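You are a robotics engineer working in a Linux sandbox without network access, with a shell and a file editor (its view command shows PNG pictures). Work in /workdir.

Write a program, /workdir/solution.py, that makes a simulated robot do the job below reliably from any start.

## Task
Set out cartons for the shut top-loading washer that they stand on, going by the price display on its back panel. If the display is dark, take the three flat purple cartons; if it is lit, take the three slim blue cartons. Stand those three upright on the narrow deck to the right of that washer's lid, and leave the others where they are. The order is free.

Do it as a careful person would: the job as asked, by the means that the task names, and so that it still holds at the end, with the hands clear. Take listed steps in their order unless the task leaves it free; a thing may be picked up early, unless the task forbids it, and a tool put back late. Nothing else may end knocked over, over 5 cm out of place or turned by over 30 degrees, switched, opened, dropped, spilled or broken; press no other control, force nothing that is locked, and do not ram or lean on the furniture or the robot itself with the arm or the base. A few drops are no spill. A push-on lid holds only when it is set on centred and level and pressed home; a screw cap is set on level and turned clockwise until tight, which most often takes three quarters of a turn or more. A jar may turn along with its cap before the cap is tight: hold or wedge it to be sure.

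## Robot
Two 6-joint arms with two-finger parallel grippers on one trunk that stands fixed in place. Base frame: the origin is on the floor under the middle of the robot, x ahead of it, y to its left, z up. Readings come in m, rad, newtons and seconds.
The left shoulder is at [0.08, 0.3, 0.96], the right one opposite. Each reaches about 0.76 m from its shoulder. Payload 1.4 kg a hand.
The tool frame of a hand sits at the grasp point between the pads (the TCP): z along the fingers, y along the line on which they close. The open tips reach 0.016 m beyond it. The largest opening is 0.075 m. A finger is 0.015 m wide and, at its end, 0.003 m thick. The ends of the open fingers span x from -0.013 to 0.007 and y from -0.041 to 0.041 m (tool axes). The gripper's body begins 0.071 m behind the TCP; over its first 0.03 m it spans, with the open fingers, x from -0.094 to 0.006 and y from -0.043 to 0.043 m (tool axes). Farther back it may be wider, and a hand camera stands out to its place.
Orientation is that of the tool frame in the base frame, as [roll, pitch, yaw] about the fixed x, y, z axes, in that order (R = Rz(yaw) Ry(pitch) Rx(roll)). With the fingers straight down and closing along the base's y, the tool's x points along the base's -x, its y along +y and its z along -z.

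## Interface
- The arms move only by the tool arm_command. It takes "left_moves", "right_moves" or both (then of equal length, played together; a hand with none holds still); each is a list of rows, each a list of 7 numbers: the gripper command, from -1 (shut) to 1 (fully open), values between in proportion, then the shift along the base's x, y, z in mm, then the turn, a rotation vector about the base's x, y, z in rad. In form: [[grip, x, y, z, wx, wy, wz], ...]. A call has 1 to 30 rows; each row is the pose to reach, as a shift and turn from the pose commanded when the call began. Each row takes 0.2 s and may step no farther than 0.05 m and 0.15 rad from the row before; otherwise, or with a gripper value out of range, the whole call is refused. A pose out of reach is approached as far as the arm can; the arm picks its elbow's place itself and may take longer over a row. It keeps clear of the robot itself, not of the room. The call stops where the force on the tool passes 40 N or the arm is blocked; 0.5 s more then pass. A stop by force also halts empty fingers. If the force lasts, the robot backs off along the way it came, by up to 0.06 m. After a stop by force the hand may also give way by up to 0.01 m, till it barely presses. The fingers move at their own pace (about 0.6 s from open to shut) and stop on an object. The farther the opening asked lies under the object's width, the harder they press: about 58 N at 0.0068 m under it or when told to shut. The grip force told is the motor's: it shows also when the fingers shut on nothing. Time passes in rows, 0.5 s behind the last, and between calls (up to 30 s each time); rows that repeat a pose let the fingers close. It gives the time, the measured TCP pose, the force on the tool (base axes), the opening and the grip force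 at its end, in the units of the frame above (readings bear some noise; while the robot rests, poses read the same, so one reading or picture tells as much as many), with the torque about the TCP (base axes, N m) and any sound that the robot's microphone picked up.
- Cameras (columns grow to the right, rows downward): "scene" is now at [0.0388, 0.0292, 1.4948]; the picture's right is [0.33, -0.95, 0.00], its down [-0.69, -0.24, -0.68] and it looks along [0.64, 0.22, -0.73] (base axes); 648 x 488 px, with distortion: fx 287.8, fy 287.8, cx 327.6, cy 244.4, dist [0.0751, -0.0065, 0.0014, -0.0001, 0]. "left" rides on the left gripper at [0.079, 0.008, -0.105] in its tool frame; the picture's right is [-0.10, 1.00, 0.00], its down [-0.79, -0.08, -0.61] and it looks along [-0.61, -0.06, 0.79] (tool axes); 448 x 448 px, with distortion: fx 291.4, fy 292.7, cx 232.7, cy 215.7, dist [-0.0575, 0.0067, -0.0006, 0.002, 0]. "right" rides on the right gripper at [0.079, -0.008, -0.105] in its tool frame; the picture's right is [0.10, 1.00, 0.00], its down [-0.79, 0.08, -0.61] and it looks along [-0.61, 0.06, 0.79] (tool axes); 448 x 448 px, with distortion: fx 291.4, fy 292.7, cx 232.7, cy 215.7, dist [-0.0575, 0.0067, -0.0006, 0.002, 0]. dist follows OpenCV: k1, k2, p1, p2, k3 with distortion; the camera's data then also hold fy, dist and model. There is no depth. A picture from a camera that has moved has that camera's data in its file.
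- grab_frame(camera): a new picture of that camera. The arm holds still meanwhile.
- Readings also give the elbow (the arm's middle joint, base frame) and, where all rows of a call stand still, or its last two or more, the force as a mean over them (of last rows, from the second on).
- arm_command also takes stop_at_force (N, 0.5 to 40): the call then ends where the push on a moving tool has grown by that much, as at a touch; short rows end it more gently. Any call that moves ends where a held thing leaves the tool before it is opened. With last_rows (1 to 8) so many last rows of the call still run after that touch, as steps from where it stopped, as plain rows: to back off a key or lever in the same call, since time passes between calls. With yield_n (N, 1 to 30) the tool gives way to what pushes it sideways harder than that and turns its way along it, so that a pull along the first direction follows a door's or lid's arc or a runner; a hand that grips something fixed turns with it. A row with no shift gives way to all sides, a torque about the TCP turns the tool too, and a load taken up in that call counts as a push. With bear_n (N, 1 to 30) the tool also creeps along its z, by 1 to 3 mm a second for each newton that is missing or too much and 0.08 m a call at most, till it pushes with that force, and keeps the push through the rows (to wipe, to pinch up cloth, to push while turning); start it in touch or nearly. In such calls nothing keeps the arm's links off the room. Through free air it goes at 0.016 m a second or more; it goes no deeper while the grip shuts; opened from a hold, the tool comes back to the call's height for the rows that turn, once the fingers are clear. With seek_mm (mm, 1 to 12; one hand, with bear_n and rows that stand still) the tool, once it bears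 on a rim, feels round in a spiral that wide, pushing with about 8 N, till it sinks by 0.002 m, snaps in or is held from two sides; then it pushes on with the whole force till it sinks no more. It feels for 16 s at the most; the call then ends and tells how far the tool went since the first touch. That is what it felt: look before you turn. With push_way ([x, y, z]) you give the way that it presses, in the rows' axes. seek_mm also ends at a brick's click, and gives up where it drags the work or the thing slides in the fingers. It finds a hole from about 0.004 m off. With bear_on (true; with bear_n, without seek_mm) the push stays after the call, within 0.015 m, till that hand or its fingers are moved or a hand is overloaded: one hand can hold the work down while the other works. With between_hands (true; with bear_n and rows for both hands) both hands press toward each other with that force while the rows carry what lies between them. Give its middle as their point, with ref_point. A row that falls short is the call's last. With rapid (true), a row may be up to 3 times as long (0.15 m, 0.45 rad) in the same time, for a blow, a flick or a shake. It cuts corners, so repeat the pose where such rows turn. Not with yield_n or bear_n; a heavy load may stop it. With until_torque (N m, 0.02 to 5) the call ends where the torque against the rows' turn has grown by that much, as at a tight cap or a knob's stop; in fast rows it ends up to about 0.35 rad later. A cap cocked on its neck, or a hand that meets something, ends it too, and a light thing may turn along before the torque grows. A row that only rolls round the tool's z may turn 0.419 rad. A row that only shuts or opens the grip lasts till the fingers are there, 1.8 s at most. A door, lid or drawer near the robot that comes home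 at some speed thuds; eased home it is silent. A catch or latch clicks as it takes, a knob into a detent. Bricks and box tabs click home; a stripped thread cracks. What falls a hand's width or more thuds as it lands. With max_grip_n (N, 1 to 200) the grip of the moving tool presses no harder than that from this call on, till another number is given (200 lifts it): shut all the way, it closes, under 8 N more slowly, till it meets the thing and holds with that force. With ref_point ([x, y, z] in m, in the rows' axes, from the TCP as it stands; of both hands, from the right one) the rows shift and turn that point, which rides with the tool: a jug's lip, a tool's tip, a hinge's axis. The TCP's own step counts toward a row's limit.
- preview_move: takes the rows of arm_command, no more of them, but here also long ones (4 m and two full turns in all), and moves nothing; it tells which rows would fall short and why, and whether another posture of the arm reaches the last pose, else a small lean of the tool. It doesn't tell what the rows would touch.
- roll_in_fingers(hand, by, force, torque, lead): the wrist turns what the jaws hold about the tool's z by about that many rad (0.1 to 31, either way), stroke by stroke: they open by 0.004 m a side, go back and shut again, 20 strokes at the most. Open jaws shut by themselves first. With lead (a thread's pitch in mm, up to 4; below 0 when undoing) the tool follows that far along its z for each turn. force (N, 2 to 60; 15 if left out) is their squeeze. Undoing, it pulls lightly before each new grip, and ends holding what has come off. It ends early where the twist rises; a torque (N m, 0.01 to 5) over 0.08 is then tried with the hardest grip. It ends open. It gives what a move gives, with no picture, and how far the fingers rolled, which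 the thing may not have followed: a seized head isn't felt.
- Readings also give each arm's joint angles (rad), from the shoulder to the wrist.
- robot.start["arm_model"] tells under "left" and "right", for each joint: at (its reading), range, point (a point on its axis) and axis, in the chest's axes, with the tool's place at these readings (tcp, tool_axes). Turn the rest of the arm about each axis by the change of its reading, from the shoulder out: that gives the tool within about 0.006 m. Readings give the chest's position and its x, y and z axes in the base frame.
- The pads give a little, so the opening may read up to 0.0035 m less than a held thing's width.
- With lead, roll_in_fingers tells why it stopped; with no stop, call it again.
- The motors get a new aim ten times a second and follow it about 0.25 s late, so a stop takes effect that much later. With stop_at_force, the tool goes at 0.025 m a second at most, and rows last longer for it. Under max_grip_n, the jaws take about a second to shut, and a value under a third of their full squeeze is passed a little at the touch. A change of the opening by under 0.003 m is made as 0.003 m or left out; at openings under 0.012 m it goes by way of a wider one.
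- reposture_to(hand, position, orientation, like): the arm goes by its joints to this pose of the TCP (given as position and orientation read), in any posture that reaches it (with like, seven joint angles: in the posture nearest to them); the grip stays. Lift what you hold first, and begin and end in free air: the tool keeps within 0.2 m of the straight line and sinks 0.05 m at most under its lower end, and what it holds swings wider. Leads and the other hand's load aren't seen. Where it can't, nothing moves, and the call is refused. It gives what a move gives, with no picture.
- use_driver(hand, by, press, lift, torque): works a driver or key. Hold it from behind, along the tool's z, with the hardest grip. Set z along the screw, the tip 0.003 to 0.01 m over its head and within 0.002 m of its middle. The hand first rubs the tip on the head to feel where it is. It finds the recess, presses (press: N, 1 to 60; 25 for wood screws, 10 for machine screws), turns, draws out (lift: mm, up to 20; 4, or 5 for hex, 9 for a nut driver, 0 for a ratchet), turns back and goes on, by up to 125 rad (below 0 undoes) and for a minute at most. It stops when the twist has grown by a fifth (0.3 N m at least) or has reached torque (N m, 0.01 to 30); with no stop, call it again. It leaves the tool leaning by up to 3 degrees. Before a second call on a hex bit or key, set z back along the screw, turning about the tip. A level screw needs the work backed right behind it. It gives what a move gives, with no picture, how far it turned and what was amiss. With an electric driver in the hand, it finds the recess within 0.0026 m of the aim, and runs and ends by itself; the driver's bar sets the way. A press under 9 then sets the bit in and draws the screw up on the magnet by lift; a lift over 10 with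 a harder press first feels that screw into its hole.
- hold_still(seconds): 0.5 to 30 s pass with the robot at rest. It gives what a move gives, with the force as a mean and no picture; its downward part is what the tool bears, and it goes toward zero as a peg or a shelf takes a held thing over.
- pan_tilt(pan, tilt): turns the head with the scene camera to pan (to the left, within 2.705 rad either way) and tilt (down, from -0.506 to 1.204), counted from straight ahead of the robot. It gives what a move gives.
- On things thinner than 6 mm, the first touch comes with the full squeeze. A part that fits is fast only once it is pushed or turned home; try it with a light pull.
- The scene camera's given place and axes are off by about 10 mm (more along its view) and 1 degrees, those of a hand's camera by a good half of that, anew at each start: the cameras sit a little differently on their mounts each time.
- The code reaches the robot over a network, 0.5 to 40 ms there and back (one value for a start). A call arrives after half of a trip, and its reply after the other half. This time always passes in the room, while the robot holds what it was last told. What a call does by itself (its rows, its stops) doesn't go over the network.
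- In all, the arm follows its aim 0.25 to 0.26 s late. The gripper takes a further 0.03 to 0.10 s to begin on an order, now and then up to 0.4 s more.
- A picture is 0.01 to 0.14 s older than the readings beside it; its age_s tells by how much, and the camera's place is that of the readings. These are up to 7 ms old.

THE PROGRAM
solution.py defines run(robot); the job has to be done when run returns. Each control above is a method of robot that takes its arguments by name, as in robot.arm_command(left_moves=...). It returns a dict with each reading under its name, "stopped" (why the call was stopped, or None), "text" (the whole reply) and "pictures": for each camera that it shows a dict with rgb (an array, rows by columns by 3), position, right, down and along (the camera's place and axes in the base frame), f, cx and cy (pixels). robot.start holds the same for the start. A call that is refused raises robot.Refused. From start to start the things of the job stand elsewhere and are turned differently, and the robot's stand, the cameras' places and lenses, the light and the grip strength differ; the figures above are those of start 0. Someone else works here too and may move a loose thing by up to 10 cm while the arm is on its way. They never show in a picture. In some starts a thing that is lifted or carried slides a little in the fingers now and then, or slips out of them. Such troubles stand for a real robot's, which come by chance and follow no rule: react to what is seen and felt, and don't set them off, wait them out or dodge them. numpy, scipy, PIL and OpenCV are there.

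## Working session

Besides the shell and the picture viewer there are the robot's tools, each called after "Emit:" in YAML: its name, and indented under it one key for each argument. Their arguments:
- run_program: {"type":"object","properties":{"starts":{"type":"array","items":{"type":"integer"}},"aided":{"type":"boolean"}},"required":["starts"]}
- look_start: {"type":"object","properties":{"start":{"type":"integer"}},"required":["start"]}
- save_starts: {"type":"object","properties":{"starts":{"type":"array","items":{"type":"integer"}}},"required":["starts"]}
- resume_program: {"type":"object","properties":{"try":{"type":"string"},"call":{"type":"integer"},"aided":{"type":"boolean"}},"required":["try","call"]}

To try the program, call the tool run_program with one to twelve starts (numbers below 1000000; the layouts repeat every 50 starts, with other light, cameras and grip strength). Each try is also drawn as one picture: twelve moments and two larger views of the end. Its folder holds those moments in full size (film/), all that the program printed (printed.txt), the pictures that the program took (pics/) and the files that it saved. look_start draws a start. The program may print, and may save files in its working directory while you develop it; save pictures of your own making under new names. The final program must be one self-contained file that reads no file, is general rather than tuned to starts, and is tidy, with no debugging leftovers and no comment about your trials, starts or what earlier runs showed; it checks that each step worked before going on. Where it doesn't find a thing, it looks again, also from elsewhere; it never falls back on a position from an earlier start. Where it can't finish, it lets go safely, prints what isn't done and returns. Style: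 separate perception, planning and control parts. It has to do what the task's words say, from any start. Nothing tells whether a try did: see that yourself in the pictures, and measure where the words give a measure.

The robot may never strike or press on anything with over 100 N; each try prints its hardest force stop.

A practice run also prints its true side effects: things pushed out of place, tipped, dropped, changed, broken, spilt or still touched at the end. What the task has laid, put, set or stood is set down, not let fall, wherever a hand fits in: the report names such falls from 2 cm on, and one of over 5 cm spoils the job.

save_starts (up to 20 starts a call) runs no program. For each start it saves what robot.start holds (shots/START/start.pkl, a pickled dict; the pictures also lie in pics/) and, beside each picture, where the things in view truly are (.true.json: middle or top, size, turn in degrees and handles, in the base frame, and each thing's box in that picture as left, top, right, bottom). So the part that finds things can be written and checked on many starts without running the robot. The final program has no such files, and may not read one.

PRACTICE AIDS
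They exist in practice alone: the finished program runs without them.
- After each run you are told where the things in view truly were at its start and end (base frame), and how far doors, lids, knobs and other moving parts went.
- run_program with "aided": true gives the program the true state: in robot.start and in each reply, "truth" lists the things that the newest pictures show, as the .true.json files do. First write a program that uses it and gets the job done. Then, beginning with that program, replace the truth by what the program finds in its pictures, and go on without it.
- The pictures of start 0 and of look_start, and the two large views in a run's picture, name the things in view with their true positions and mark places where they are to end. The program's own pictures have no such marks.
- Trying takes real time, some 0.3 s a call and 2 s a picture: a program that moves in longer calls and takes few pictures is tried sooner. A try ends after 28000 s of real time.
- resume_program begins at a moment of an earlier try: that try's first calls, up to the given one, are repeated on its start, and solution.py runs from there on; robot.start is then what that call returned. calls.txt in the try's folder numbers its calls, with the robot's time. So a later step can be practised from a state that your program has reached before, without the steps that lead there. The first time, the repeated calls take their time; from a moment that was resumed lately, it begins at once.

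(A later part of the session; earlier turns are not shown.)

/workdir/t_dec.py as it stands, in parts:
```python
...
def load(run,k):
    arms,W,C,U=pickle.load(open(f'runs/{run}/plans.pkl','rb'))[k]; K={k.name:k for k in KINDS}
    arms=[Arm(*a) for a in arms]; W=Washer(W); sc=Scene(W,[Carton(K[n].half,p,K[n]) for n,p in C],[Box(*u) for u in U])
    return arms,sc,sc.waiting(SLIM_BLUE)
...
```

```bash
cd /workdir && sed -n 900,1300p solution.py
```

```text
    rays, seen = picture.rays(pixels), picture.channels[kind.channel][pixels[:, 1], pixels[:, 0]]

    def on_carton(along, down):
        """The channel's values where the carton's coloured faces would show after this slide."""
        depth, face = box_entry(kind.half, np.linalg.inv(shifted(hold, (along, 0, down)) @ mount), rays)
        covered = np.flatnonzero(np.isfinite(depth) & (np.array(kind.shades)[face] > 0.5))
        return seen[covered[~behind_spheres(rays[covered] * depth[covered, None], screen)]]

    def support(along, down):
        """The carton's colour speaks for a slide, plain background against it, and deep shade hardly at all."""
        shares = on_carton(along, down) / level
        return np.interp(shares, (0.45, 0.62, 0.7, 0.9), (-1, 0, 0.2, 1)).sum() - 1000 * abs(down)

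    def fitted(along):
        down = max(np.arange(-0.01, 0.04, 0.002), key=lambda down: support(along, down))
        guess = shifted(hold, (along, 0, down))
        fit = fit_edges(picture, [kind], lambda values: [np.linalg.inv(nudged(guess, values) @ mount)],
                        [0.008, 0.002, 0.004, 0.015, 0.12, 0.015], 16, screen)
        handicap = 15 * bool(along) + 2 * (fit.values[1] / 0.001) ** 2  # the more, the farther off centre
        return nudged(guess, fit.values), fit, fit.matched[0] - 0.6 * fit.visible[0] - handicap

    if not len(on_carton(0, 0)):
        return None
    level = max(np.median(on_carton(0, 0)), 0.5)
    found, best, _ = max(map(fitted, (0, -0.02, -0.04, 0.02)), key=lambda option: option[2])
    return found if best.confirms(0, 20, 0.45) else None


@dataclass
class Sighting:
    """What a hand's camera tells."""
    tool: np.ndarray   # the tool's true pose, or None if the surroundings were not recognised
    cartons: dict      # the pose of each standing carton that was recognised
    hold: np.ndarray   # the tool in the axes of the held carton, or None if none was recognised


def locate_hand(picture, tool, mount, screen, scene, held=None, alternatives=()):
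    """Fits the tool's true pose, and the cartons' poses, to a picture of the hand's camera.

    `screen` holds the hand's own spheres, and `held` is the carton in the fingers, with its pose in
    tool axes. The tool is taken to be far from the given pose, or near one of the alternatives to
    it, only if that fits clearly better.
    """
    screen = placed_spheres(np.linalg.inv(mount), screen)
    bodies, load, hold = [Washer, *(carton.kind for carton in scene.cartons)], [], None
    landmarks = np.flatnonzero([True, *(carton.well_seen for carton in scene.cartons)])
    if held:
        hold = locate_load(picture, mount, screen, held.kind, np.linalg.inv(held.pose))
        bodies.append(held.kind)
        load.append(relative(mount, held.pose if hold is None else np.linalg.inv(hold)))

    leeway = [sigma * (1 if carton.well_seen else 4) for carton in scene.cartons for sigma in (0.003, 0.003, 0.06)]

    def fitted(guess, shift, turn, search, handicap):
        def poses_at(values):
            poses = np.array([scene.washer.pose, *slid(scene.cartons, values[6:])])
            return [*relative(nudged(guess, values[:6]) @ mount, poses), *load]

        fit = fit_edges(picture, bodies, poses_at, [shift] * 3 + [turn] * 3 + leeway, search, screen)
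        merits = (fit.matched - 0.4 * fit.visible)[landmarks]
        return nudged(guess, fit.values[:6]), fit, merits.sum() + merits[0] - handicap

    options = [fitted(tool, 0.005, 0.012, 0, 0), fitted(tool, 0.005, 0.012, 26, 3),
               *(fitted(guess, 0.01, 0.04, 56, 15) for guess in (tool, *alternatives))]
    found, best, _ = max(options, key=lambda option: option[2])
    poses = slid(scene.cartons, best.values[6:])
    return Sighting(
        found if best.confirms(landmarks, 35, 0.45) else None,
        {carton: poses[index] for index, carton in enumerate(scene.cartons) if best.confirms(1 + index, 20, 0.45)},
        hold)


# ======================================================================================
# Planning
# ======================================================================================

HOVER = 0.016     # height of a carried carton over the lid
STAND_OFF = 0.07  # of the hand from its grasp, before it goes in and after it has come out
UNFIT = 100.0     # costs from here on mean that something is out of reach or in the way
REGRASP = 4.0     # cost of setting a carton down on the way, to take it anew


def strain(value, least, ample):
    """A cost that is 0 with ample of something, 1 with the least that will do, and unfit below."""
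    short = np.maximum(ample - value, 0) / (ample - least)
    return short ** 2 + UNFIT * short * (short > 1)


def posture_cost(arm, joints, reach):
    return 3 * strain(reach, 0.004, 0.04) + 2 * strain(arm.joint_room(joints), 0.04, 0.3)


def crowding_cost(spheres, obstacles, ample=0.035):
    return 6 * strain(clearance(spheres, obstacles), 0.004, ample)


def best_curve(start, end, spread, state_cost):
    """A short, smooth curve between two states that avoids costly ones, and its cost.

    A start in a tight place is excused, as long as the curve leaves it without making matters worse.
    """
    random = np.random.default_rng(0)
    basis = BSpline([0, 0, 0, 0.25, 0.5, 0.75, 1, 1, 1], np.eye(6), 2)

    def costs(controls, samples):
        curves = basis(np.linspace(0, 1, samples)) @ controls
        steps = np.linalg.norm(np.diff(curves, axis=1) / spread, axis=-1)
        on_the_way = state_cost(curves)
        leaving = np.linalg.norm((curves - start) / spread, axis=-1) < 0.3
        excused = leaving & (on_the_way < on_the_way[:, :1] + 20)
        on_the_way[excused] = np.minimum(on_the_way[excused], 10)
        worse = np.maximum(on_the_way[:, 1:], on_the_way[:, :-1])
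        return (steps * (0.5 + 0.3 * worse)).sum(1) + 0.03 * samples * (steps ** 2).sum(1) + worse.max(1)

    def varied(controls, scale):
        """Copies with some control points jolted, together and each by itself, or drawn straighter."""
        count, freedoms = len(controls), len(start)
        noise = random.normal(size=(count, 1, freedoms)) + 0.7 * random.normal(size=(count, 4, freedoms))
        noise *= scale * spread * (random.random((count, 1, freedoms)) < 0.5)
        slack = (controls[:, :-2] + controls[:, 2:]) / 2 - controls[:, 1:-1]
        change = np.where(random.random((count, 1, 1)) < 0.25, slack * random.random(slack.shape), noise)
        controls[:, 1:-1] += change * (random.random((count, 4, 1)) < 0.4 + 0.5 * scale)
        return controls

    best = start + np.array([0, 1, 3, 5, 7, 8])[None, :, None] / 8 * (end - start)
    for scale in np.geomspace(1.2, 0.08, 12):
        tries = np.vstack([best, varied(best[random.integers(len(best), size=round(40 + 80 * scale))], scale)])
        best = tries[np.argsort(costs(tries, 36))[:4]]
    final = costs(best, 120)
    return basis(np.linspace(0, 1, 400)) @ best[final.argmin()], final.min()


def plan_reach(arm, start, end, opening, obstacles):
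    """Tool poses that take the empty hand from one pose to another, and their cost."""
    def state_cost(joints):
        return (posture_cost(arm, joints, arm.reach_left(joints))
                + crowding_cost(arm.spheres(joints, opening), obstacles, 0.06))

    spread = np.array([0.3, 0.4, 0.4, 0.4, 0.4, 0.5])
    curve, cost = best_curve(arm.solve(start)[0], arm.solve(end)[0], spread, state_cost)
    return arm.forward(curve)[0], cost


def hovering(kind, poses):
    """The poses of standing cartons, raised to the height at which they are carried."""
    return shifted(poses, np.multiply.outer(Washer.LID_TOP + HOVER + kind.half[2] - poses[..., 2, 3], UP))


def plan_carry(arm, kind, hold, start, end, scene):
    """Tool poses that carry a carton from one pose to another, and their cost.

    It is kept upright and low over the bare top, so that it lands on its feet if it slips.
    """
    def state_cost(places):
        poses = level_frame(places)
        joints, reach = arm.solve(poses @ hold)
        load = placed_spheres(poses, kind.spheres)
        bulk = np.concatenate([load, arm.spheres(joints, 2 * kind.half[1])], -2)
        return (posture_cost(arm, joints, reach) + crowding_cost(bulk, scene.obstacles(), 0.025)
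                + crowding_cost(bulk, scene.washer.surfaces(), HOVER - 0.002)
                + np.minimum(crowding_cost(bulk, scene.unseen, 0.02), 5)
                + np.minimum(crowding_cost(load, overhead, 0.02), 4)
                + 80 * (places[..., 2] - end[2, 3]).clip(0))

    overhead = [scene.washer.brink(), *(Box(box.half + UP, box.pose) for box in scene.obstacles())]
    curve, cost = best_curve(place_of(start), place_of(end), np.array([0.08, 0.08, 0.03, 0.5]), state_cost)
    return level_frame(curve) @ hold, cost


def parking_pose(arm):
    """Out to the side, clear of the washers and of the head camera's view."""
    return arm.forward(np.array([-0.9, -0.1, 1.65, 0.95, np.pi / 2, 0]))[0]


def lookout_pose(arm, washer, aside):
    """Above the cartons' height and short of the lid, with the hand's camera aimed across it."""
    to_lid = (washer.pose[:3, 3] - arm.base)[:2]
    place = arm.base[:2] + unit(to_lid) * np.clip(np.linalg.norm(to_lid) - 0.25, 0.28, 0.4)
    return level_frame([*place, 1.13, np.arctan2(to_lid[1], to_lid[0]) + aside]) @ pointing(np.radians(55))


def ways_out(tools):
    """Shifts from tool poses to their stand-offs: back along the fingers, or straight up."""
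    back = -tools[..., :3, 2]
    return STAND_OFF * np.stack([back, np.broadcast_to(UP, back.shape)], -2)


def access_cost(arm, tools, opening, scene):
    """The cost, for each of the ways out, of going to tool poses with open fingers and lifting from there."""
    shifts = ways_out(tools)[..., None, :] * np.linspace(0, 1, 3)[:, None]
    joints, reach = arm.solve(shifted(tools[..., None, None, :, :], shifts))
    lifting = posture_cost(arm, *arm.solve(shifted(tools, HOVER * UP)))
    costs = np.maximum(posture_cost(arm, joints, reach).max(-1), lifting[..., None]) + (0, 0.3)
    usable = costs < UNFIT
    spheres = arm.spheres(joints[usable], opening)
    costs[usable] += (crowding_cost(spheres, scene.obstacles())
                      + crowding_cost(spheres, scene.washer.surfaces(), 0.025)
                      + np.minimum(crowding_cost(spheres, scene.unseen, 0.02), 2)).max(-1)
    return costs


def put_cost(arm, kind, holds, spots, scene):
    """The cost of standing a carton at each spot, for each hold and each way out."""
    crowding = crowding_cost(placed_spheres(spots, kind.spheres) + (0, 0, 0, 0.008), scene.obstacles())
    crowding += np.minimum(crowding_cost(placed_spheres(spots, kind.spheres), scene.unseen, 0.02), UNFIT)
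    return access_cost(arm, spots[:, None] @ holds, kind.openings[-1], scene) + crowding[:, None, None]


@dataclass(frozen=True, eq=False)
class Grasp:
    arm: Arm
    carton: Carton
    hold: np.ndarray     # the tool in the axes of the carton, once that is held
    tool: np.ndarray     # where the fingers shut
    way_out: np.ndarray  # from there to the stand-off
    opening: float
    cost: float


def plan_grasps(arm, carton, scene, failed=()):
    """The best grasp of a carton for each of its kind's holds.

    Where the hand cannot line up with the carton it comes at it askew, and the fingers turn it.
    """
    kind, holds = carton.kind, carton.kind.holds
    skews, ends = grid(np.radians(np.arange(-35, 36, 5)), (0, np.pi)).T
    tools = (carton.pose @ frame(turn=ends[:, None] * UP))[:, None] @ holds
    tools = nudged(tools, np.multiply.outer(skews, (0, 0, 0, *UP))[:, None])
    steepness = np.arcsin(-holds[:, 2, 2].clip(-1, 1))
    camera_on_top, shallowness = holds[:, 2, 0] > 0.01, holds[:, 2, 3] - holds[:, 2, 3].min()
    awkward = (0.6 * (steepness - 0.8) ** 2 + 0.5 * camera_on_top + 40 * shallowness
               + (5 * np.abs(skews) + 20 * skews ** 2)[:, None])
    for other in failed:
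        awkward = awkward + 5 * np.exp(-((tools - other.tool)[..., :3, :] ** 2 * (8, 8, 8, 400)).sum((-1, -2)))
    costs = []
    for opening in kind.openings:
        fit = clearance(placed_spheres(tools, arm.hand_spheres(opening)), [carton])
        costs.append(access_cost(arm, tools, opening, scene.without(carton))
                     + (awkward + 3 * strain(fit, 0.001, 0.02))[..., None])
    grasps = []
    for index, options in enumerate(np.moveaxis(costs, 2, 0)):
        opening, variant, way = np.unravel_index(options.argmin(), options.shape)
        tool = tools[variant, index]
        grasps.append(Grasp(arm, carton, holds[index], tool, ways_out(tool)[way], kind.openings[opening],
                            options.min()))
    return grasps


@dataclass(frozen=True, eq=False)
class Move:
    """A grasp, and the spots where that carton may be stood, with what each costs from there on."""
    grasp: Grasp
    spots: np.ndarray
    prospects: np.ndarray


def cut_short(move, origin, place, washer):
    """The move, changed so that it ends as near as can be to the place where the carton now is."""
    kind, steps = move.grasp.carton.kind, np.arange(-0.06, 0.07, 0.015)
    here = place_of(relative(washer.pose, place))[[0, 1, 3]]
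    around = level_frame(washer.standing_places(kind, here + grid(steps, steps, (0,))))
    refuges = np.array([origin, *around[washer.level_margin(kind, around) > 0.004]])
    spots = np.vstack([move.spots, refuges])
    prospects = np.concatenate([move.prospects, np.full(len(refuges), move.prospects.min() + REGRASP)])
    turns = np.abs(wrapped(np.arctan2(spots[:, 1, 0], spots[:, 0, 0]) - place_of(place)[3]))
    return Move(move.grasp, spots, prospects + 100 * distance(spots, place) + 8 * turns)


def choose_spot(move, hold, scene, favourite=None):
    """The best of a move's spots for a carton held in this way, the way out from it, and the cost."""
    arm, kind = move.grasp.arm, move.grasp.carton.kind
    prospects = move.prospects + (0 if favourite is None else 2 * (move.spots != favourite).any((1, 2)))
    costs = put_cost(arm, kind, hold[None], move.spots, scene)[:, 0] + prospects[:, None]
    spot, way = np.unravel_index(costs.argmin(), costs.shape)
    return move.spots[spot], ways_out(move.spots[spot] @ hold)[way], costs.min()


def plan_delivery(move, hold, place, scene, favourite=None):
    """For a carton that is held at this place: its spot, the way out from that, the route there and the cost."""
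    arm, kind = move.grasp.arm, move.grasp.carton.kind
    spot, way_out, cost = choose_spot(move, hold, scene, favourite)
    end = hovering(kind, spot)
    route, carrying = plan_carry(arm, kind, hold, upright(place, max(place[2, 3], end[2, 3])), end, scene)
    return spot, way_out, route, cost + 0.5 * carrying


class Planner:
    """Finds moves that leave room on the deck for the cartons that are still waiting."""

    def __init__(self, arms, scene, waiting, regrasp):
        self.arms, self.scene, self.waiting, self.kind = arms, scene, waiting, waiting[0].kind
        self.regrasp = regrasp
        spots = self._spots(np.arange(-0.16, 0.16, 0.02), Washer.DECK_MIDDLE[1] + np.arange(-3, 4) / 100, 15)
        edging = 4 * strain(scene.washer.deck_margin(self.kind, spots), 0.008, 0.035)
        spots, edging = spots[edging < UNFIT], edging[edging < UNFIT]
        puts = self._put_table(spots, scene.without(*waiting)) + edging[:, None]
        kept = np.argsort(puts.min(1))[:400]
        self.deck, self.edging, self.puts = spots[kept], edging[kept], puts[kept]

    def _spots(self, xs, ys, degrees):
        spots = grid(xs, ys, np.radians(np.arange(0, 360, degrees)))
        return level_frame(self.scene.washer.standing_places(self.kind, spots))

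    def _put_table(self, spots, scene):
        """Costs by spot and by grip, the grips being all holds of the one arm and then of the other."""
        return np.hstack([put_cost(arm, self.kind, self.kind.holds, spots, scene).min(-1) for arm in self.arms])

    def _grasps(self, carton, scene, failed=()):
        grasps = [grasp for arm in self.arms for grasp in plan_grasps(arm, carton, scene, failed)]
        return grasps, np.array([grasp.cost for grasp in grasps])

    @cached_property
    def _clashes(self):
        """The cost of using one spot of the deck (columns) when another one (rows) is taken."""
        arms, holds = np.divmod(self.puts.argmin(1), len(self.kind.holds))
        hands = np.array([placed_spheres(spot @ self.kind.holds[hold],
                                         self.arms[arm].hand_spheres(self.kind.openings[-1]))
                          for spot, arm, hold in zip(self.deck, arms, holds)])
        bulk = np.concatenate([hands, placed_spheres(self.deck, self.kind.spheres) + (0, 0, 0, 0.008)], 1)
        return np.array([crowding_cost(bulk, [Box(self.kind.half, spot)]) for spot in self.deck])

    def _rest_cost(self, rest):
        """For each spot of the deck, the least cost of bringing the rest there once it is taken."""
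        values = []
        for carton in rest:
            picks = self._grasps(carton, self.scene.without(*self.waiting))[1]
            regrasped = min(picks.min(), UNFIT / 4) + self.regrasp + 2 + self.puts.min(1)
            values.append(np.minimum((picks + self.puts).min(1), regrasped) + self._clashes)
        if len(values) < 2:
            return values[0].min(1) if values else np.zeros(len(self.deck))
        either_order = np.minimum(self._clashes, self._clashes.T)
        return np.array([(one[:, None] + other + either_order).min() for one, other in zip(*values)])

    def _moves(self, carton, failed):
        """The best way to take a carton straight to the deck and, if it promises more, to the lid first."""
        around = self.scene.without(carton)
        grasps, picks = self._grasps(carton, self.scene, failed)
        rest = self._rest_cost([other for other in self.waiting if other is not carton])
        if carton not in self.scene.waiting(self.kind):  # it is to make way, not to stay where it is
            rest = rest + UNFIT * (distance(self.deck, carton.pose) < 0.05)
        onward = (self._put_table(self.deck, around) + (self.edging + rest)[:, None]).min(0)
        direct = picks + onward
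        yield Move(grasps[direct.argmin()], self.deck, self.edging + rest)
        if picks.min() + self.regrasp + onward.min() < direct.min():
            lid = self._spots(np.arange(-0.12, 0.15, 0.035), np.arange(-0.16, 0.17, 0.04), 30)
            elsewhere = (distance(lid, carton.pose) > 0.05) | (lid[:, :3, 0] @ carton.pose[:3, 0] < 0.9)
            lid = lid[elsewhere & (self.scene.washer.lid_margin(self.kind, lid) > 0.01)]
            puts = self._put_table(lid, around)
            prospects = (puts + onward).min(1) + self.regrasp
            by_the_lid = picks + (puts + prospects[:, None]).min(0)
            if by_the_lid.min() < direct.min():
                yield Move(grasps[by_the_lid.argmin()], lid, prospects)

    def options(self, cartons, failed=()):
        """The feasible moves of these cartons, the best first, each with the scene that it leads to.

        Grasps like the failed ones are shunned.
        """
        found = []
        for _ in range(3):
            moves = [move for carton in cartons for move in self._moves(carton, failed) if move.grasp.cost < UNFIT]
            for move in moves:
                grasp = move.grasp
                place = grasp.tool @ np.linalg.inv(grasp.hold)
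                spot, _, _, cost = plan_delivery(move, grasp.hold, place, self.scene.without(grasp.carton))
                if cost < UNFIT:
                    found.append((grasp.cost + cost, move, self.scene.with_moved(grasp.carton, spot)))
            if found:
                break
            failed = [*failed, *(move.grasp for move in moves)]
        return [option[1:] for option in sorted(found, key=lambda option: option[0])]


def next_move(arms, scene, kind, regrasp, failed):
    """The best move after which the job can go on; None if there is none.

    If no waiting carton can be moved, one that is on the deck already makes way.
    """
    def can_go_on(after):
        rest = after.waiting(kind)
        return not rest or Planner(arms, after, rest, regrasp).options(rest)

    waiting = scene.waiting(kind)
    options = Planner(arms, scene, waiting, regrasp).options(waiting, failed)
    if options:
        return next((move for move, after in options if can_go_on(after)), options[0][0])
    for carton in scene.without(*waiting).of_kind(kind):
        for move, after in Planner(arms, scene, [*waiting, carton], regrasp).options([carton], failed):
            if can_go_on(after):
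                return move
    return None


# ======================================================================================
# Control
# ======================================================================================

ROW_TIME, ROWS_A_CALL = 0.2, 30
BRISK, STEADY, SLOW = 0.2, 0.09, 0.05  # speeds of the hand
GRIP_FORCE, TOUCH_FORCE = 15.0, 18.0
JOINT_LAG = np.array([0.003, 0.011, 0.005, 0.007, 0.005, 0.003])  # by which a moving joint trails its command
```

```bash
cd /workdir && sed -n 1300,1676p solution.py
```

```text
JOINT_LAG = np.array([0.003, 0.011, 0.005, 0.007, 0.005, 0.003])  # by which a moving joint trails its command
SAG, LOADED_SAG = 0.002, 0.007


class Interrupted(Exception):
    """A step did not go as planned, so the scene has to be looked at anew."""


class Head:
    """The head camera."""

    def __init__(self, robot):
        self.robot = robot
        self.pose = None  # its true pose, once that has been measured where it now looks

    def turn(self, pan, tilt):
        self.robot.pan_tilt(pan=float(pan), tilt=float(tilt))
        self.pose = None

    def picture(self):
        picture = Picture(self.robot.grab_frame(camera="scene")["pictures"]["scene"])
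        if self.pose is not None:
            picture.pose = self.pose
        return picture


class Hand:
    """One arm's hand: where it is, where it has been told to be, and its camera."""

    def __init__(self, robot, arm):
        self.robot, self.arm = robot, arm
        self._note(robot.start)
        self.commanded, self.opening, self.lead = self.reading, Arm.FULL_OPENING, np.zeros(6)
        self.mount = calibrate_mount(Picture(robot.start["pictures"][arm.name]), self.reading, self.width)
        self.located = False  # whether its camera has told yet where it truly is

    def _note(self, reply):
        name = self.arm.name
        turn = Rotation.from_euler("xyz", reply[f"{name}_orientation"]).as_rotvec()
        self.reading = frame(reply[f"{name}_position"], turn)
        self.width = reply[f"{name}_gripper_width"]

    @property
    def pose(self):
        return self.arm.as_true(self.reading)

    @property
    def is_shut(self):
        return self.opening == 0

    def spheres(self):
        return self.arm.spheres(self.arm.solve(self.pose)[0], self.width)

    def _send(self, poses, **options):
        """Commands the poses, one to a row. Returns why the arm stopped early, if it did."""
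        grip = 2 * self.opening / Arm.FULL_OPENING - 1
        for first in range(0, len(poses), ROWS_A_CALL):
            part = poses[first:first + ROWS_A_CALL]
            rows = [[grip, *(difference(pose, self.commanded) * np.repeat((1000, 1), 3)).tolist()]
                    for pose in part]
            try:
                reply = self.robot.arm_command(**{f"{self.arm.name}_moves": rows}, **options)
            except self.robot.Refused as refusal:
                return f"a move was refused ({refusal})"
            self._note(reply)
            if reply["stopped"] or distance(self.reading, part[-1]) > 0.045:
                way = np.vstack([straight(a, b) for a, b in zip([self.commanded, *part], part)])
                self.commanded = way[distance(way, self.reading).argmin()]
                return reply["stopped"] or "the arm fell short"
            self.commanded = part[-1]
        return None

    @staticmethod
    def _rows(poses, speed):
        """Those of closely spaced poses that make a move at this speed, with a gentle start and end."""
        covered = travel(poses)
        count = int(covered[-1] / (speed * ROW_TIME)) + 3
        pace = np.minimum(np.minimum(np.arange(count) + 1, count - np.arange(count)), 3)
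        marks = np.cumsum(pace) / pace.sum() * covered[-1]
        return poses[np.minimum(np.searchsorted(covered, marks), len(poses) - 1)]

    def _commands(self, route):
        """What to command so that the tool goes from where it is along a route, though the joints stick and sag."""
        route = np.vstack([straight(self.pose, route[0]), route])
        joints, leads = self.arm.solve(route)[0], [self.lead]
        for step in np.diff(joints, axis=0):
            leads.append(np.clip(leads[-1] + 3 * step, -JOINT_LAG, JOINT_LAG))
        self.lead = leads[-1]
        poses = shifted(self.arm.as_read(joints + leads), (LOADED_SAG if self.is_shut else SAG) * UP)
        return nudged(poses, np.exp(-travel(route) / 0.15)[:, None] * difference(self.commanded, poses[0]))

    def follow(self, route, speed):
        """Takes the tool along closely spaced poses."""
        stop = self._send(self._rows(self._commands(route), speed))
        if stop:
            raise Interrupted(stop)

    def move_to(self, goal, tolerance=0.003):
        """Goes straight to a pose, making up for how far the soft joints leave the tool from it."""
        for _ in range(3):
            if travel(np.array([self.pose, goal]))[-1] > tolerance + 0.004 or distance(self.pose, goal) > tolerance:
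                self.follow(goal[None], SLOW)

    def lower_until_borne(self):
        """Goes down in short steps till what is held stands on something, and then stops pressing."""
        heights = [self.pose[2, 3]]
        while len(heights) < 3 or (heights[-3] - heights[-1] > 0.003 and len(heights) < 30):
            self._send(self._commands(shifted(self.pose, -0.005 * UP)[None])[[50, 99]], stop_at_force=TOUCH_FORCE)
            heights.append(self.pose[2, 3])
        self.lead = np.zeros(6)
        self._send(self._rows(straight(self.commanded, self.reading), SLOW))

    def set_fingers(self, opening):
        self.opening = opening
        self._send([self.commanded] * 3, max_grip_n=GRIP_FORCE)

    def picture(self):
        picture = Picture(self.robot.grab_frame(camera=self.arm.name)["pictures"][self.arm.name], close_up=True)
        if self.mount is None:
            self.mount = calibrate_mount(picture, self.reading, self.width)
        mount = relative(self.reading, picture.pose) if self.mount is None else self.mount
        picture.pose = self.pose @ mount
        return picture

    def look(self, scene, held=None):
        """Takes a picture, learns from it where the hand truly is, and returns what it shows."""
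        picture = self.picture()
        mount = relative(self.pose, picture.pose)
        alternatives = () if self.located else self.arm.possible_poses(self.reading)
        screen = self.arm.hand_spheres(self.width)
        sighting = locate_hand(picture, self.pose, mount, screen, scene, held, alternatives)
        if sighting.tool is not None:
            self.arm.learn(self.reading, sighting.tool)
            self.located = True
        return sighting


# ======================================================================================
# The job
# ======================================================================================

MOST_MOVES, MOST_LEGS = 20, 12
LEG = 0.14          # of a carry, between two looks at the carton in the fingers
MOST_SLIDE = 0.012  # of a carton in the fingers, before it is set down and taken anew


class Unfinished(Exception):
    """The job cannot be done."""


class Job:
    def __init__(self, robot):
        self.robot, self.head = robot, Head(robot)
        self.hands = {arm: Hand(robot, arm) for arm in (Arm("left", 1), Arm("right", -1))}
        self.washer = self.kind = self.scene = self.overview = None
        self.failed = []

    # ---- Finding things

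    def find_washer(self, picture):
        """Locates the washer, turning the head if need be, and returns the picture that shows it."""
        for pan, tilt in ((0, 0.8), (0.5, 0.8), (-0.5, 0.8), (0, 0.55), (None, None)):
            found = locate_washer(picture)
            if found:
                self.washer, self.head.pose = found
                picture.pose = self.head.pose
                return picture
            if pan is not None:
                self.head.turn(pan, tilt)
                picture = self.head.picture()
        raise Unfinished("no shut washer with cartons on it was found")

    def prepare(self):
        """Finds the washer, clears the view of it, reads its display and locates the hands."""
        eye = self.find_washer(Picture(self.robot.start["pictures"]["scene"])).pose[:3, 3]
        for hand in self.hands.values():
            rise = Washer.TOP + 0.09 - hand.pose[2, 3]
            if rise > 0:
                hand.follow(shifted(hand.pose, (-0.02, 0, rise))[None], STEADY)
            self.go_above(hand, parking_pose(hand.arm))
        x, y, z = self.washer.room_for_cartons().pose[:3, 3] - eye
        self.head.turn(np.arctan2(y, x), np.arctan2(-z, np.hypot(x, y)))
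        lit = display_is_lit(self.find_washer(self.head.picture()), self.washer)
        if lit is None:
            raise Unfinished("the washer's display could not be read")
        self.kind = SLIM_BLUE if lit else FLAT_PURPLE
        print(f"The display is {'lit' if lit else 'dark'}: the {self.kind.name} cartons are wanted.")
        self.scene = Scene(self.washer, [], [self.washer.lid()])
        self.survey()
        self.look_from_hands()

    def update_scene(self, picture):
        tall = find_cartons(picture, self.washer, SLIM_BLUE, self.scene.of_kind(SLIM_BLUE))
        flat = find_cartons(picture, self.washer, FLAT_PURPLE, self.scene.of_kind(FLAT_PURPLE), tall)
        unseen = still_unseen(self.head.pose[:3, 3], tall, self.scene) if len(flat) < CARTONS_OF_A_KIND else []
        self.scene = Scene(self.washer, tall + flat, unseen)

    def survey(self):
        """Finds the cartons with the head camera."""
        self.overview = self.head.picture()
        self.update_scene(self.overview)

    def look_from_hands(self):
        """Lets each hand's camera find its own place, and any wanted carton that the head does not see."""
        for hand in self.hands.values():
            for aside in (0, 0.25, -0.25):
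                self.go_above(hand, lookout_pose(hand.arm, self.washer, aside))
                if hand.look(self.scene).tool is not None:
                    if self.missing():
                        self.update_scene(hand.picture())
                    break
            self.go_above(hand, parking_pose(hand.arm))

    def missing(self):
        return CARTONS_OF_A_KIND - len(self.scene.of_kind(self.kind))

    def waiting(self):
        return self.scene.waiting(self.kind)

    def check_undisturbed(self, hand, *handled):
        """Makes sure, with the head camera, that the cartons are still where the survey found them.

        `handled` gives the poses, past and present, of the carton that the hand has taken.
        """
        screen = np.vstack([hand.spheres(), *(placed_spheres(pose, self.kind.spheres) for pose in handled)])
        if has_changed(self.head.picture(), self.overview, self.washer, screen):
            raise Interrupted("something on the washer has been moved")

    # ---- Moving the empty hands

    def go(self, hand, goal, obstacles):
        """Takes a hand to a pose, planning anew from wherever it is stopped."""
        for _ in range(3):
            try:
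                return hand.follow(plan_reach(hand.arm, hand.pose, goal, hand.opening, obstacles)[0], BRISK)
            except Interrupted as why:
                print(f"The {hand.arm.name} hand was stopped: {why}.")
        raise Unfinished(f"the {hand.arm.name} arm is blocked")

    def go_above(self, hand, goal):
        """Takes a hand to a pose, keeping out of the whole space where cartons may stand."""
        self.go(hand, goal, [*self.washer.solids(), self.washer.room_for_cartons()])

    def withdraw(self, hand, way_out):
        """Opens the fingers, draws them clear of the carton that they may be around, and parks the hand."""
        if hand.is_shut:
            hand.set_fingers(self.kind.openings[-1])
        if way_out is not None:
            with contextlib.suppress(Interrupted):
                hand.follow(shifted(hand.pose, way_out)[None], SLOW)
        self.go(hand, parking_pose(hand.arm), [*self.washer.solids(), *self.scene.cartons])

    # ---- Moving a carton

    def aim(self, hand, grasp):
        """The grasp's tool pose, corrected by where the hand's camera now sees the carton."""
        sighting = hand.look(self.scene)
        if sighting.tool is None or grasp.carton not in sighting.cartons:
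            raise Interrupted("the carton is not where it was seen")
        return sighting.cartons[grasp.carton] @ relative(grasp.carton.pose, grasp.tool)

    def approach(self, hand, grasp):
        """Brings the hand to the grasp's stand-off and returns where it is to shut."""
        hand.opening = grasp.opening
        route, cost = plan_reach(hand.arm, hand.pose, shifted(grasp.tool, grasp.way_out), hand.opening,
                                 [*self.washer.solids(), *self.scene.cartons])
        if cost >= UNFIT:
            raise Interrupted("there is no clear way to the carton")
        gaps = clearance(hand.arm.spheres(hand.arm.solve(route)[0], hand.opening), self.scene.cartons)
        pause = np.clip(np.argmax(gaps < 0.08), 20, len(route) - 20)
        hand.follow(route[:pause + 1], BRISK)
        self.check_undisturbed(hand)
        hand.follow(route[pause:], STEADY)
        self.check_undisturbed(hand)
        return self.aim(hand, grasp)

    def holds_carton(self, hand):
        return hand.is_shut and -0.005 < hand.width - 2 * self.kind.half[1] < 0.02

    def take(self, hand, grasp, tool):
        """Goes in and shuts the fingers on the carton. Returns where that then stands."""
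        hand.move_to(shifted(tool, grasp.way_out))
        hand.follow(tool[None], SLOW)
        tool = self.aim(hand, grasp)
        hand.move_to(tool)
        self.check_undisturbed(hand)
        hand.set_fingers(0)
        if not self.holds_carton(hand):
            raise Interrupted("the fingers have missed the carton")
        return upright(tool @ np.linalg.inv(grasp.hold), grasp.carton.pose[2, 3])

    def hold_of(self, hand, hold, scene):
        """How the carton now sits in the fingers; the hand's own place is measured along with it."""
        if not self.holds_carton(hand):
            raise Interrupted("the carton has slipped out of the fingers")
        sighting = hand.look(scene, Carton(self.kind.half, np.linalg.inv(hold), self.kind))
        return hold if sighting.hold is None else sighting.hold

    def carry(self, hand, move, origin):
        """Lifts the gripped carton and brings it, leg by leg, just over a spot. Returns the way out from there.

        On any trouble the move is cut short, so that the carton is stood on the nearest safe spot.
        """
        scene, spot, shortened = self.scene.without(move.grasp.carton), None, False
        hold = first_hold = relative(origin, hand.pose)
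        hand.move_to(hovering(self.kind, origin) @ hold, 0.005)
        for _ in range(MOST_LEGS):
            hold = self.hold_of(hand, hold, scene)
            place = hand.pose @ np.linalg.inv(hold)
            spot, way_out, route, cost = plan_delivery(move, hold, place, scene, spot)
            way = travel(route)
            if way[-1] < 0.03:
                hand.move_to(shifted(spot, np.clip(place[2, 3] - spot[2, 3], 0.005, 0.012) * UP) @ hold)
                return way_out
            try:
                if not shortened:
                    if hold[2, 3] - first_hold[2, 3] > MOST_SLIDE:
                        raise Interrupted("it has slid in the fingers")
                    if cost >= UNFIT:
                        raise Interrupted("the way is blocked")
                    self.check_undisturbed(hand, move.grasp.carton.pose, place)
                hand.move_to(route[0], 0.008)
                hand.follow(route[way <= way[-1] / np.ceil(way[-1] / LEG)], STEADY)
            except Interrupted as why:
                print(f"Setting the carton down on the way: {why}.")
                self.failed.append(move.grasp)
                move = cut_short(move, origin, hand.pose @ np.linalg.inv(hold), self.washer)
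                spot, shortened = None, True
        raise Interrupted("the carton did not get to its place")

    def set_down(self, hand, grasp):
        """Stands the carton, if it is held, on what is under it, and notes where to look for it."""
        if self.holds_carton(hand):
            hand.lower_until_borne()
        if hand.is_shut:
            self.scene = self.scene.with_moved(grasp.carton, hand.pose @ np.linalg.inv(grasp.hold))

    def make_move(self, move):
        grasp, hand = move.grasp, self.hands[move.grasp.arm]
        way_out = None
        try:
            tool = self.approach(hand, grasp)
            way_out = grasp.way_out
            origin = self.take(hand, grasp, tool)
            way_out = STAND_OFF * UP
            way_out = self.carry(hand, move, origin)
        except Interrupted as why:
            print(f"Letting go and looking again: {why}.")
            self.failed.append(grasp)
        finally:
            self.set_down(hand, grasp)
            self.withdraw(hand, way_out)

    def do(self):
        self.prepare()
        for moves_made in range(MOST_MOVES + 1):
            self.survey()
            if self.missing() and not self.waiting():
                self.look_from_hands()
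            left = self.missing() + len(self.waiting())
            if not self.waiting() or moves_made == MOST_MOVES:
                break
            detours = moves_made + left - CARTONS_OF_A_KIND
            move = next_move(list(self.hands), self.scene, self.kind, REGRASP + max(detours, 0), self.failed)
            if move is None:
                raise Unfinished(f"no way was found to bring the last {left} of the cartons to the deck")
            self.make_move(move)
        if left:
            raise Unfinished(f"{left} of the cartons do not stand on the deck")


def run(robot):
    try:
        Job(robot).do()
        print("Done: the three cartons stand on the deck.")
    except (Unfinished, Interrupted, robot.Refused) as why:
        print(f"Not done: {why}.")
```

```bash
cd /workdir && ls runs/019_start11047 && cat runs/019_start11047/printed.txt && tail -40 runs/019_start11047/calls.txt | cut -c1-260; ls runs/019_start11047/pics | tail -30
```

```text
calls.txt
film
film.png
pics
printed.txt
solution.py
The display is lit: the slim blue cartons are wanted.
Setting the carton down on the way: the way is blocked.
Letting go and looking again: the arm fell short.
Done: the three cartons stand on the deck.
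87 169.7 s arm_command
88 170.8 s arm_command
89 170.8 s grab_frame
90 174.6 s arm_command
91 175.9 s arm_command
92 175.9 s grab_frame
93 177.3 s grab_frame
94 180.6 s arm_command
95 180.6 s grab_frame
96 181.9 s grab_frame
97 183.5 s arm_command
98 186.3 s arm_command
99 186.3 s grab_frame
100 187.8 s grab_frame
101 190.7 s arm_command
102 193.2 s arm_command
103 193.2 s grab_frame
104 197.2 s arm_command
105 197.2 s grab_frame
106 201.2 s arm_command
107 201.2 s grab_frame
108 205.0 s arm_command
109 205.1 s grab_frame
110 207.9 s arm_command
111 210.2 s arm_command
112 210.2 s grab_frame
113 213.8 s arm_command
114 213.8 s grab_frame
115 217.9 s arm_command
116 217.9 s grab_frame
117 220.8 s arm_command
118 222.2 s arm_command
119 223.5 s arm_command
120 224.4 s arm_command
121 225.4 s arm_command
122 227.3 s arm_command
123 229.4 s arm_command
124 232.0 s arm_command
125 238.5 s arm_command
126 238.6 s grab_frame
104_scene.json
104_scene.png
107_left.json
107_left.png
108_scene.json
108_scene.png
110_left.json
110_left.png
111_scene.json
111_scene.png
114_left.json
114_left.png
115_left.json
115_left.png
119_left.json
119_left.png
121_left.json
121_left.png
123_left.json
123_left.png
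126_left.json
126_left.png
129_left.json
129_left.png
131_left.json
131_left.png
134_left.json
134_left.png
145_scene.json
145_scene.png
```

```bash
cd /workdir && export OMP_NUM_THREADS=1 && python3 - <<'E'
import cv2, numpy as np, json
d='runs/019_start11047/pics/'
names=['107_left','110_left','114_left','115_left','119_left','121_left','123_left','126_left','129_left','131_left','134_left']
import glob,os
print(sorted(os.path.basename(p) for p in glob.glob(d+'*.png')))
ims=[]
for n in names:
    im=cv2.imread(d+n+'.png'); cv2.putText(im,n,(5,20),0,0.7,(0,0,255),2); ims.append(cv2.resize(im,(400,400)))
    j=json.load(open(d+n+'.json')); print(n,{k:(np.round(v,3).tolist() if k in('position','along') else None) for k,v in j.items() if k in('position','along')})
ims.append(np.zeros_like(ims[0]))
cv2.imwrite('w/m11047.png',np.vstack([np.hstack(ims[i:i+4]) for i in (0,4,8)]))
E
cat build.sh; cat tr.sh; sed -n 60,86p runs/019_start11047/calls.txt
```

```text
['000_left.png', '000_right.png', '000_scene.png', '005_scene.png', '006_scene.png', '009_left.png', '013_right.png', '016_scene.png', '019_scene.png', '021_scene.png', '022_left.png', '025_left.png', '030_scene.png', '035_left.png', '036_scene.png', '038_left.png', '039_scene.png', '041_left.png', '054_scene.png', '057_scene.png', '059_scene.png', '060_left.png', '063_left.png', '064_scene.png', '067_left.png', '068_scene.png', '070_left.png', '071_scene.png', '073_left.png', '074_scene.png', '077_left.png', '092_scene.png', '095_scene.png', '097_scene.png', '098_left.png', '101_left.png', '104_scene.png', '107_left.png', '108_scene.png', '110_left.png', '111_scene.png', '114_left.png', '115_left.png', '119_left.png', '121_left.png', '123_left.png', '126_left.png', '129_left.png', '131_left.png', '134_left.png', '145_scene.png']
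107_left {'position': [0.588, 0.351, 0.976], 'along': [0.253, -0.854, 0.454]}
110_left {'position': [0.555, 0.25, 0.983], 'along': [0.139, -0.894, 0.426]}
114_left {'position': [0.559, 0.119, 0.979], 'along': [-0.036, -0.88, 0.474]}
115_left {'position': [0.559, 0.119, 0.979], 'along': [-0.036, -0.88, 0.474]}
119_left {'position': [0.464, 0.013, 0.992], 'along': [0.092, -0.84, 0.534]}
121_left {'position': [0.343, -0.027, 1.048], 'along': [0.394, -0.748, 0.534]}
123_left {'position': [0.347, -0.075, 1.032], 'along': [0.643, -0.544, 0.539]}
126_left {'position': [0.37, -0.113, 1.023], 'along': [0.776, -0.314, 0.547]}
129_left {'position': [0.401, -0.112, 1.01], 'along': [0.812, -0.077, 0.579]}
131_left {'position': [0.411, -0.102, 1.005], 'along': [0.813, 0.161, 0.559]}
134_left {'position': [0.455, -0.075, 0.981], 'along': [0.724, 0.39, 0.569]}
#!/bin/bash
cd /workdir; cat src/[a-y]_*.py > lib.py
if [ "$1" == final ]; then cp lib.py solution.py; elif [ "$1" == dev ]; then cat lib.py src/z_dev.py > solution.py; fi
#!/bin/bash
# short trace
grep -v "^  look .* OK\|^  plan" runs/$1/trace.txt | sed "s/('dry'[^)]*)//g; s/'dye', //g; s/'//g; s/, /,/g" | grep -v "^   truth [0-9]* *$" | cut -c1-${2:-170}
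60 121.7 s grab_frame
61 124.2 s arm_command
62 124.3 s grab_frame
63 125.6 s grab_frame
64 127.1 s arm_command
65 129.7 s arm_command
66 129.7 s grab_frame
67 132.6 s arm_command
68 133.7 s arm_command
69 134.9 s arm_command
70 135.8 s arm_command
71 136.7 s arm_command
72 137.7 s arm_command
73 138.7 s arm_command
74 139.8 s arm_command
75 141.1 s arm_command
76 143.7 s arm_command
77 149.3 s arm_command
78 149.3 s grab_frame
79 161.6 s arm_command
80 161.7 s grab_frame
81 163.9 s arm_command
82 163.9 s grab_frame
83 164.0 s grab_frame
84 165.5 s arm_command
85 168.2 s arm_command
86 168.2 s grab_frame
```

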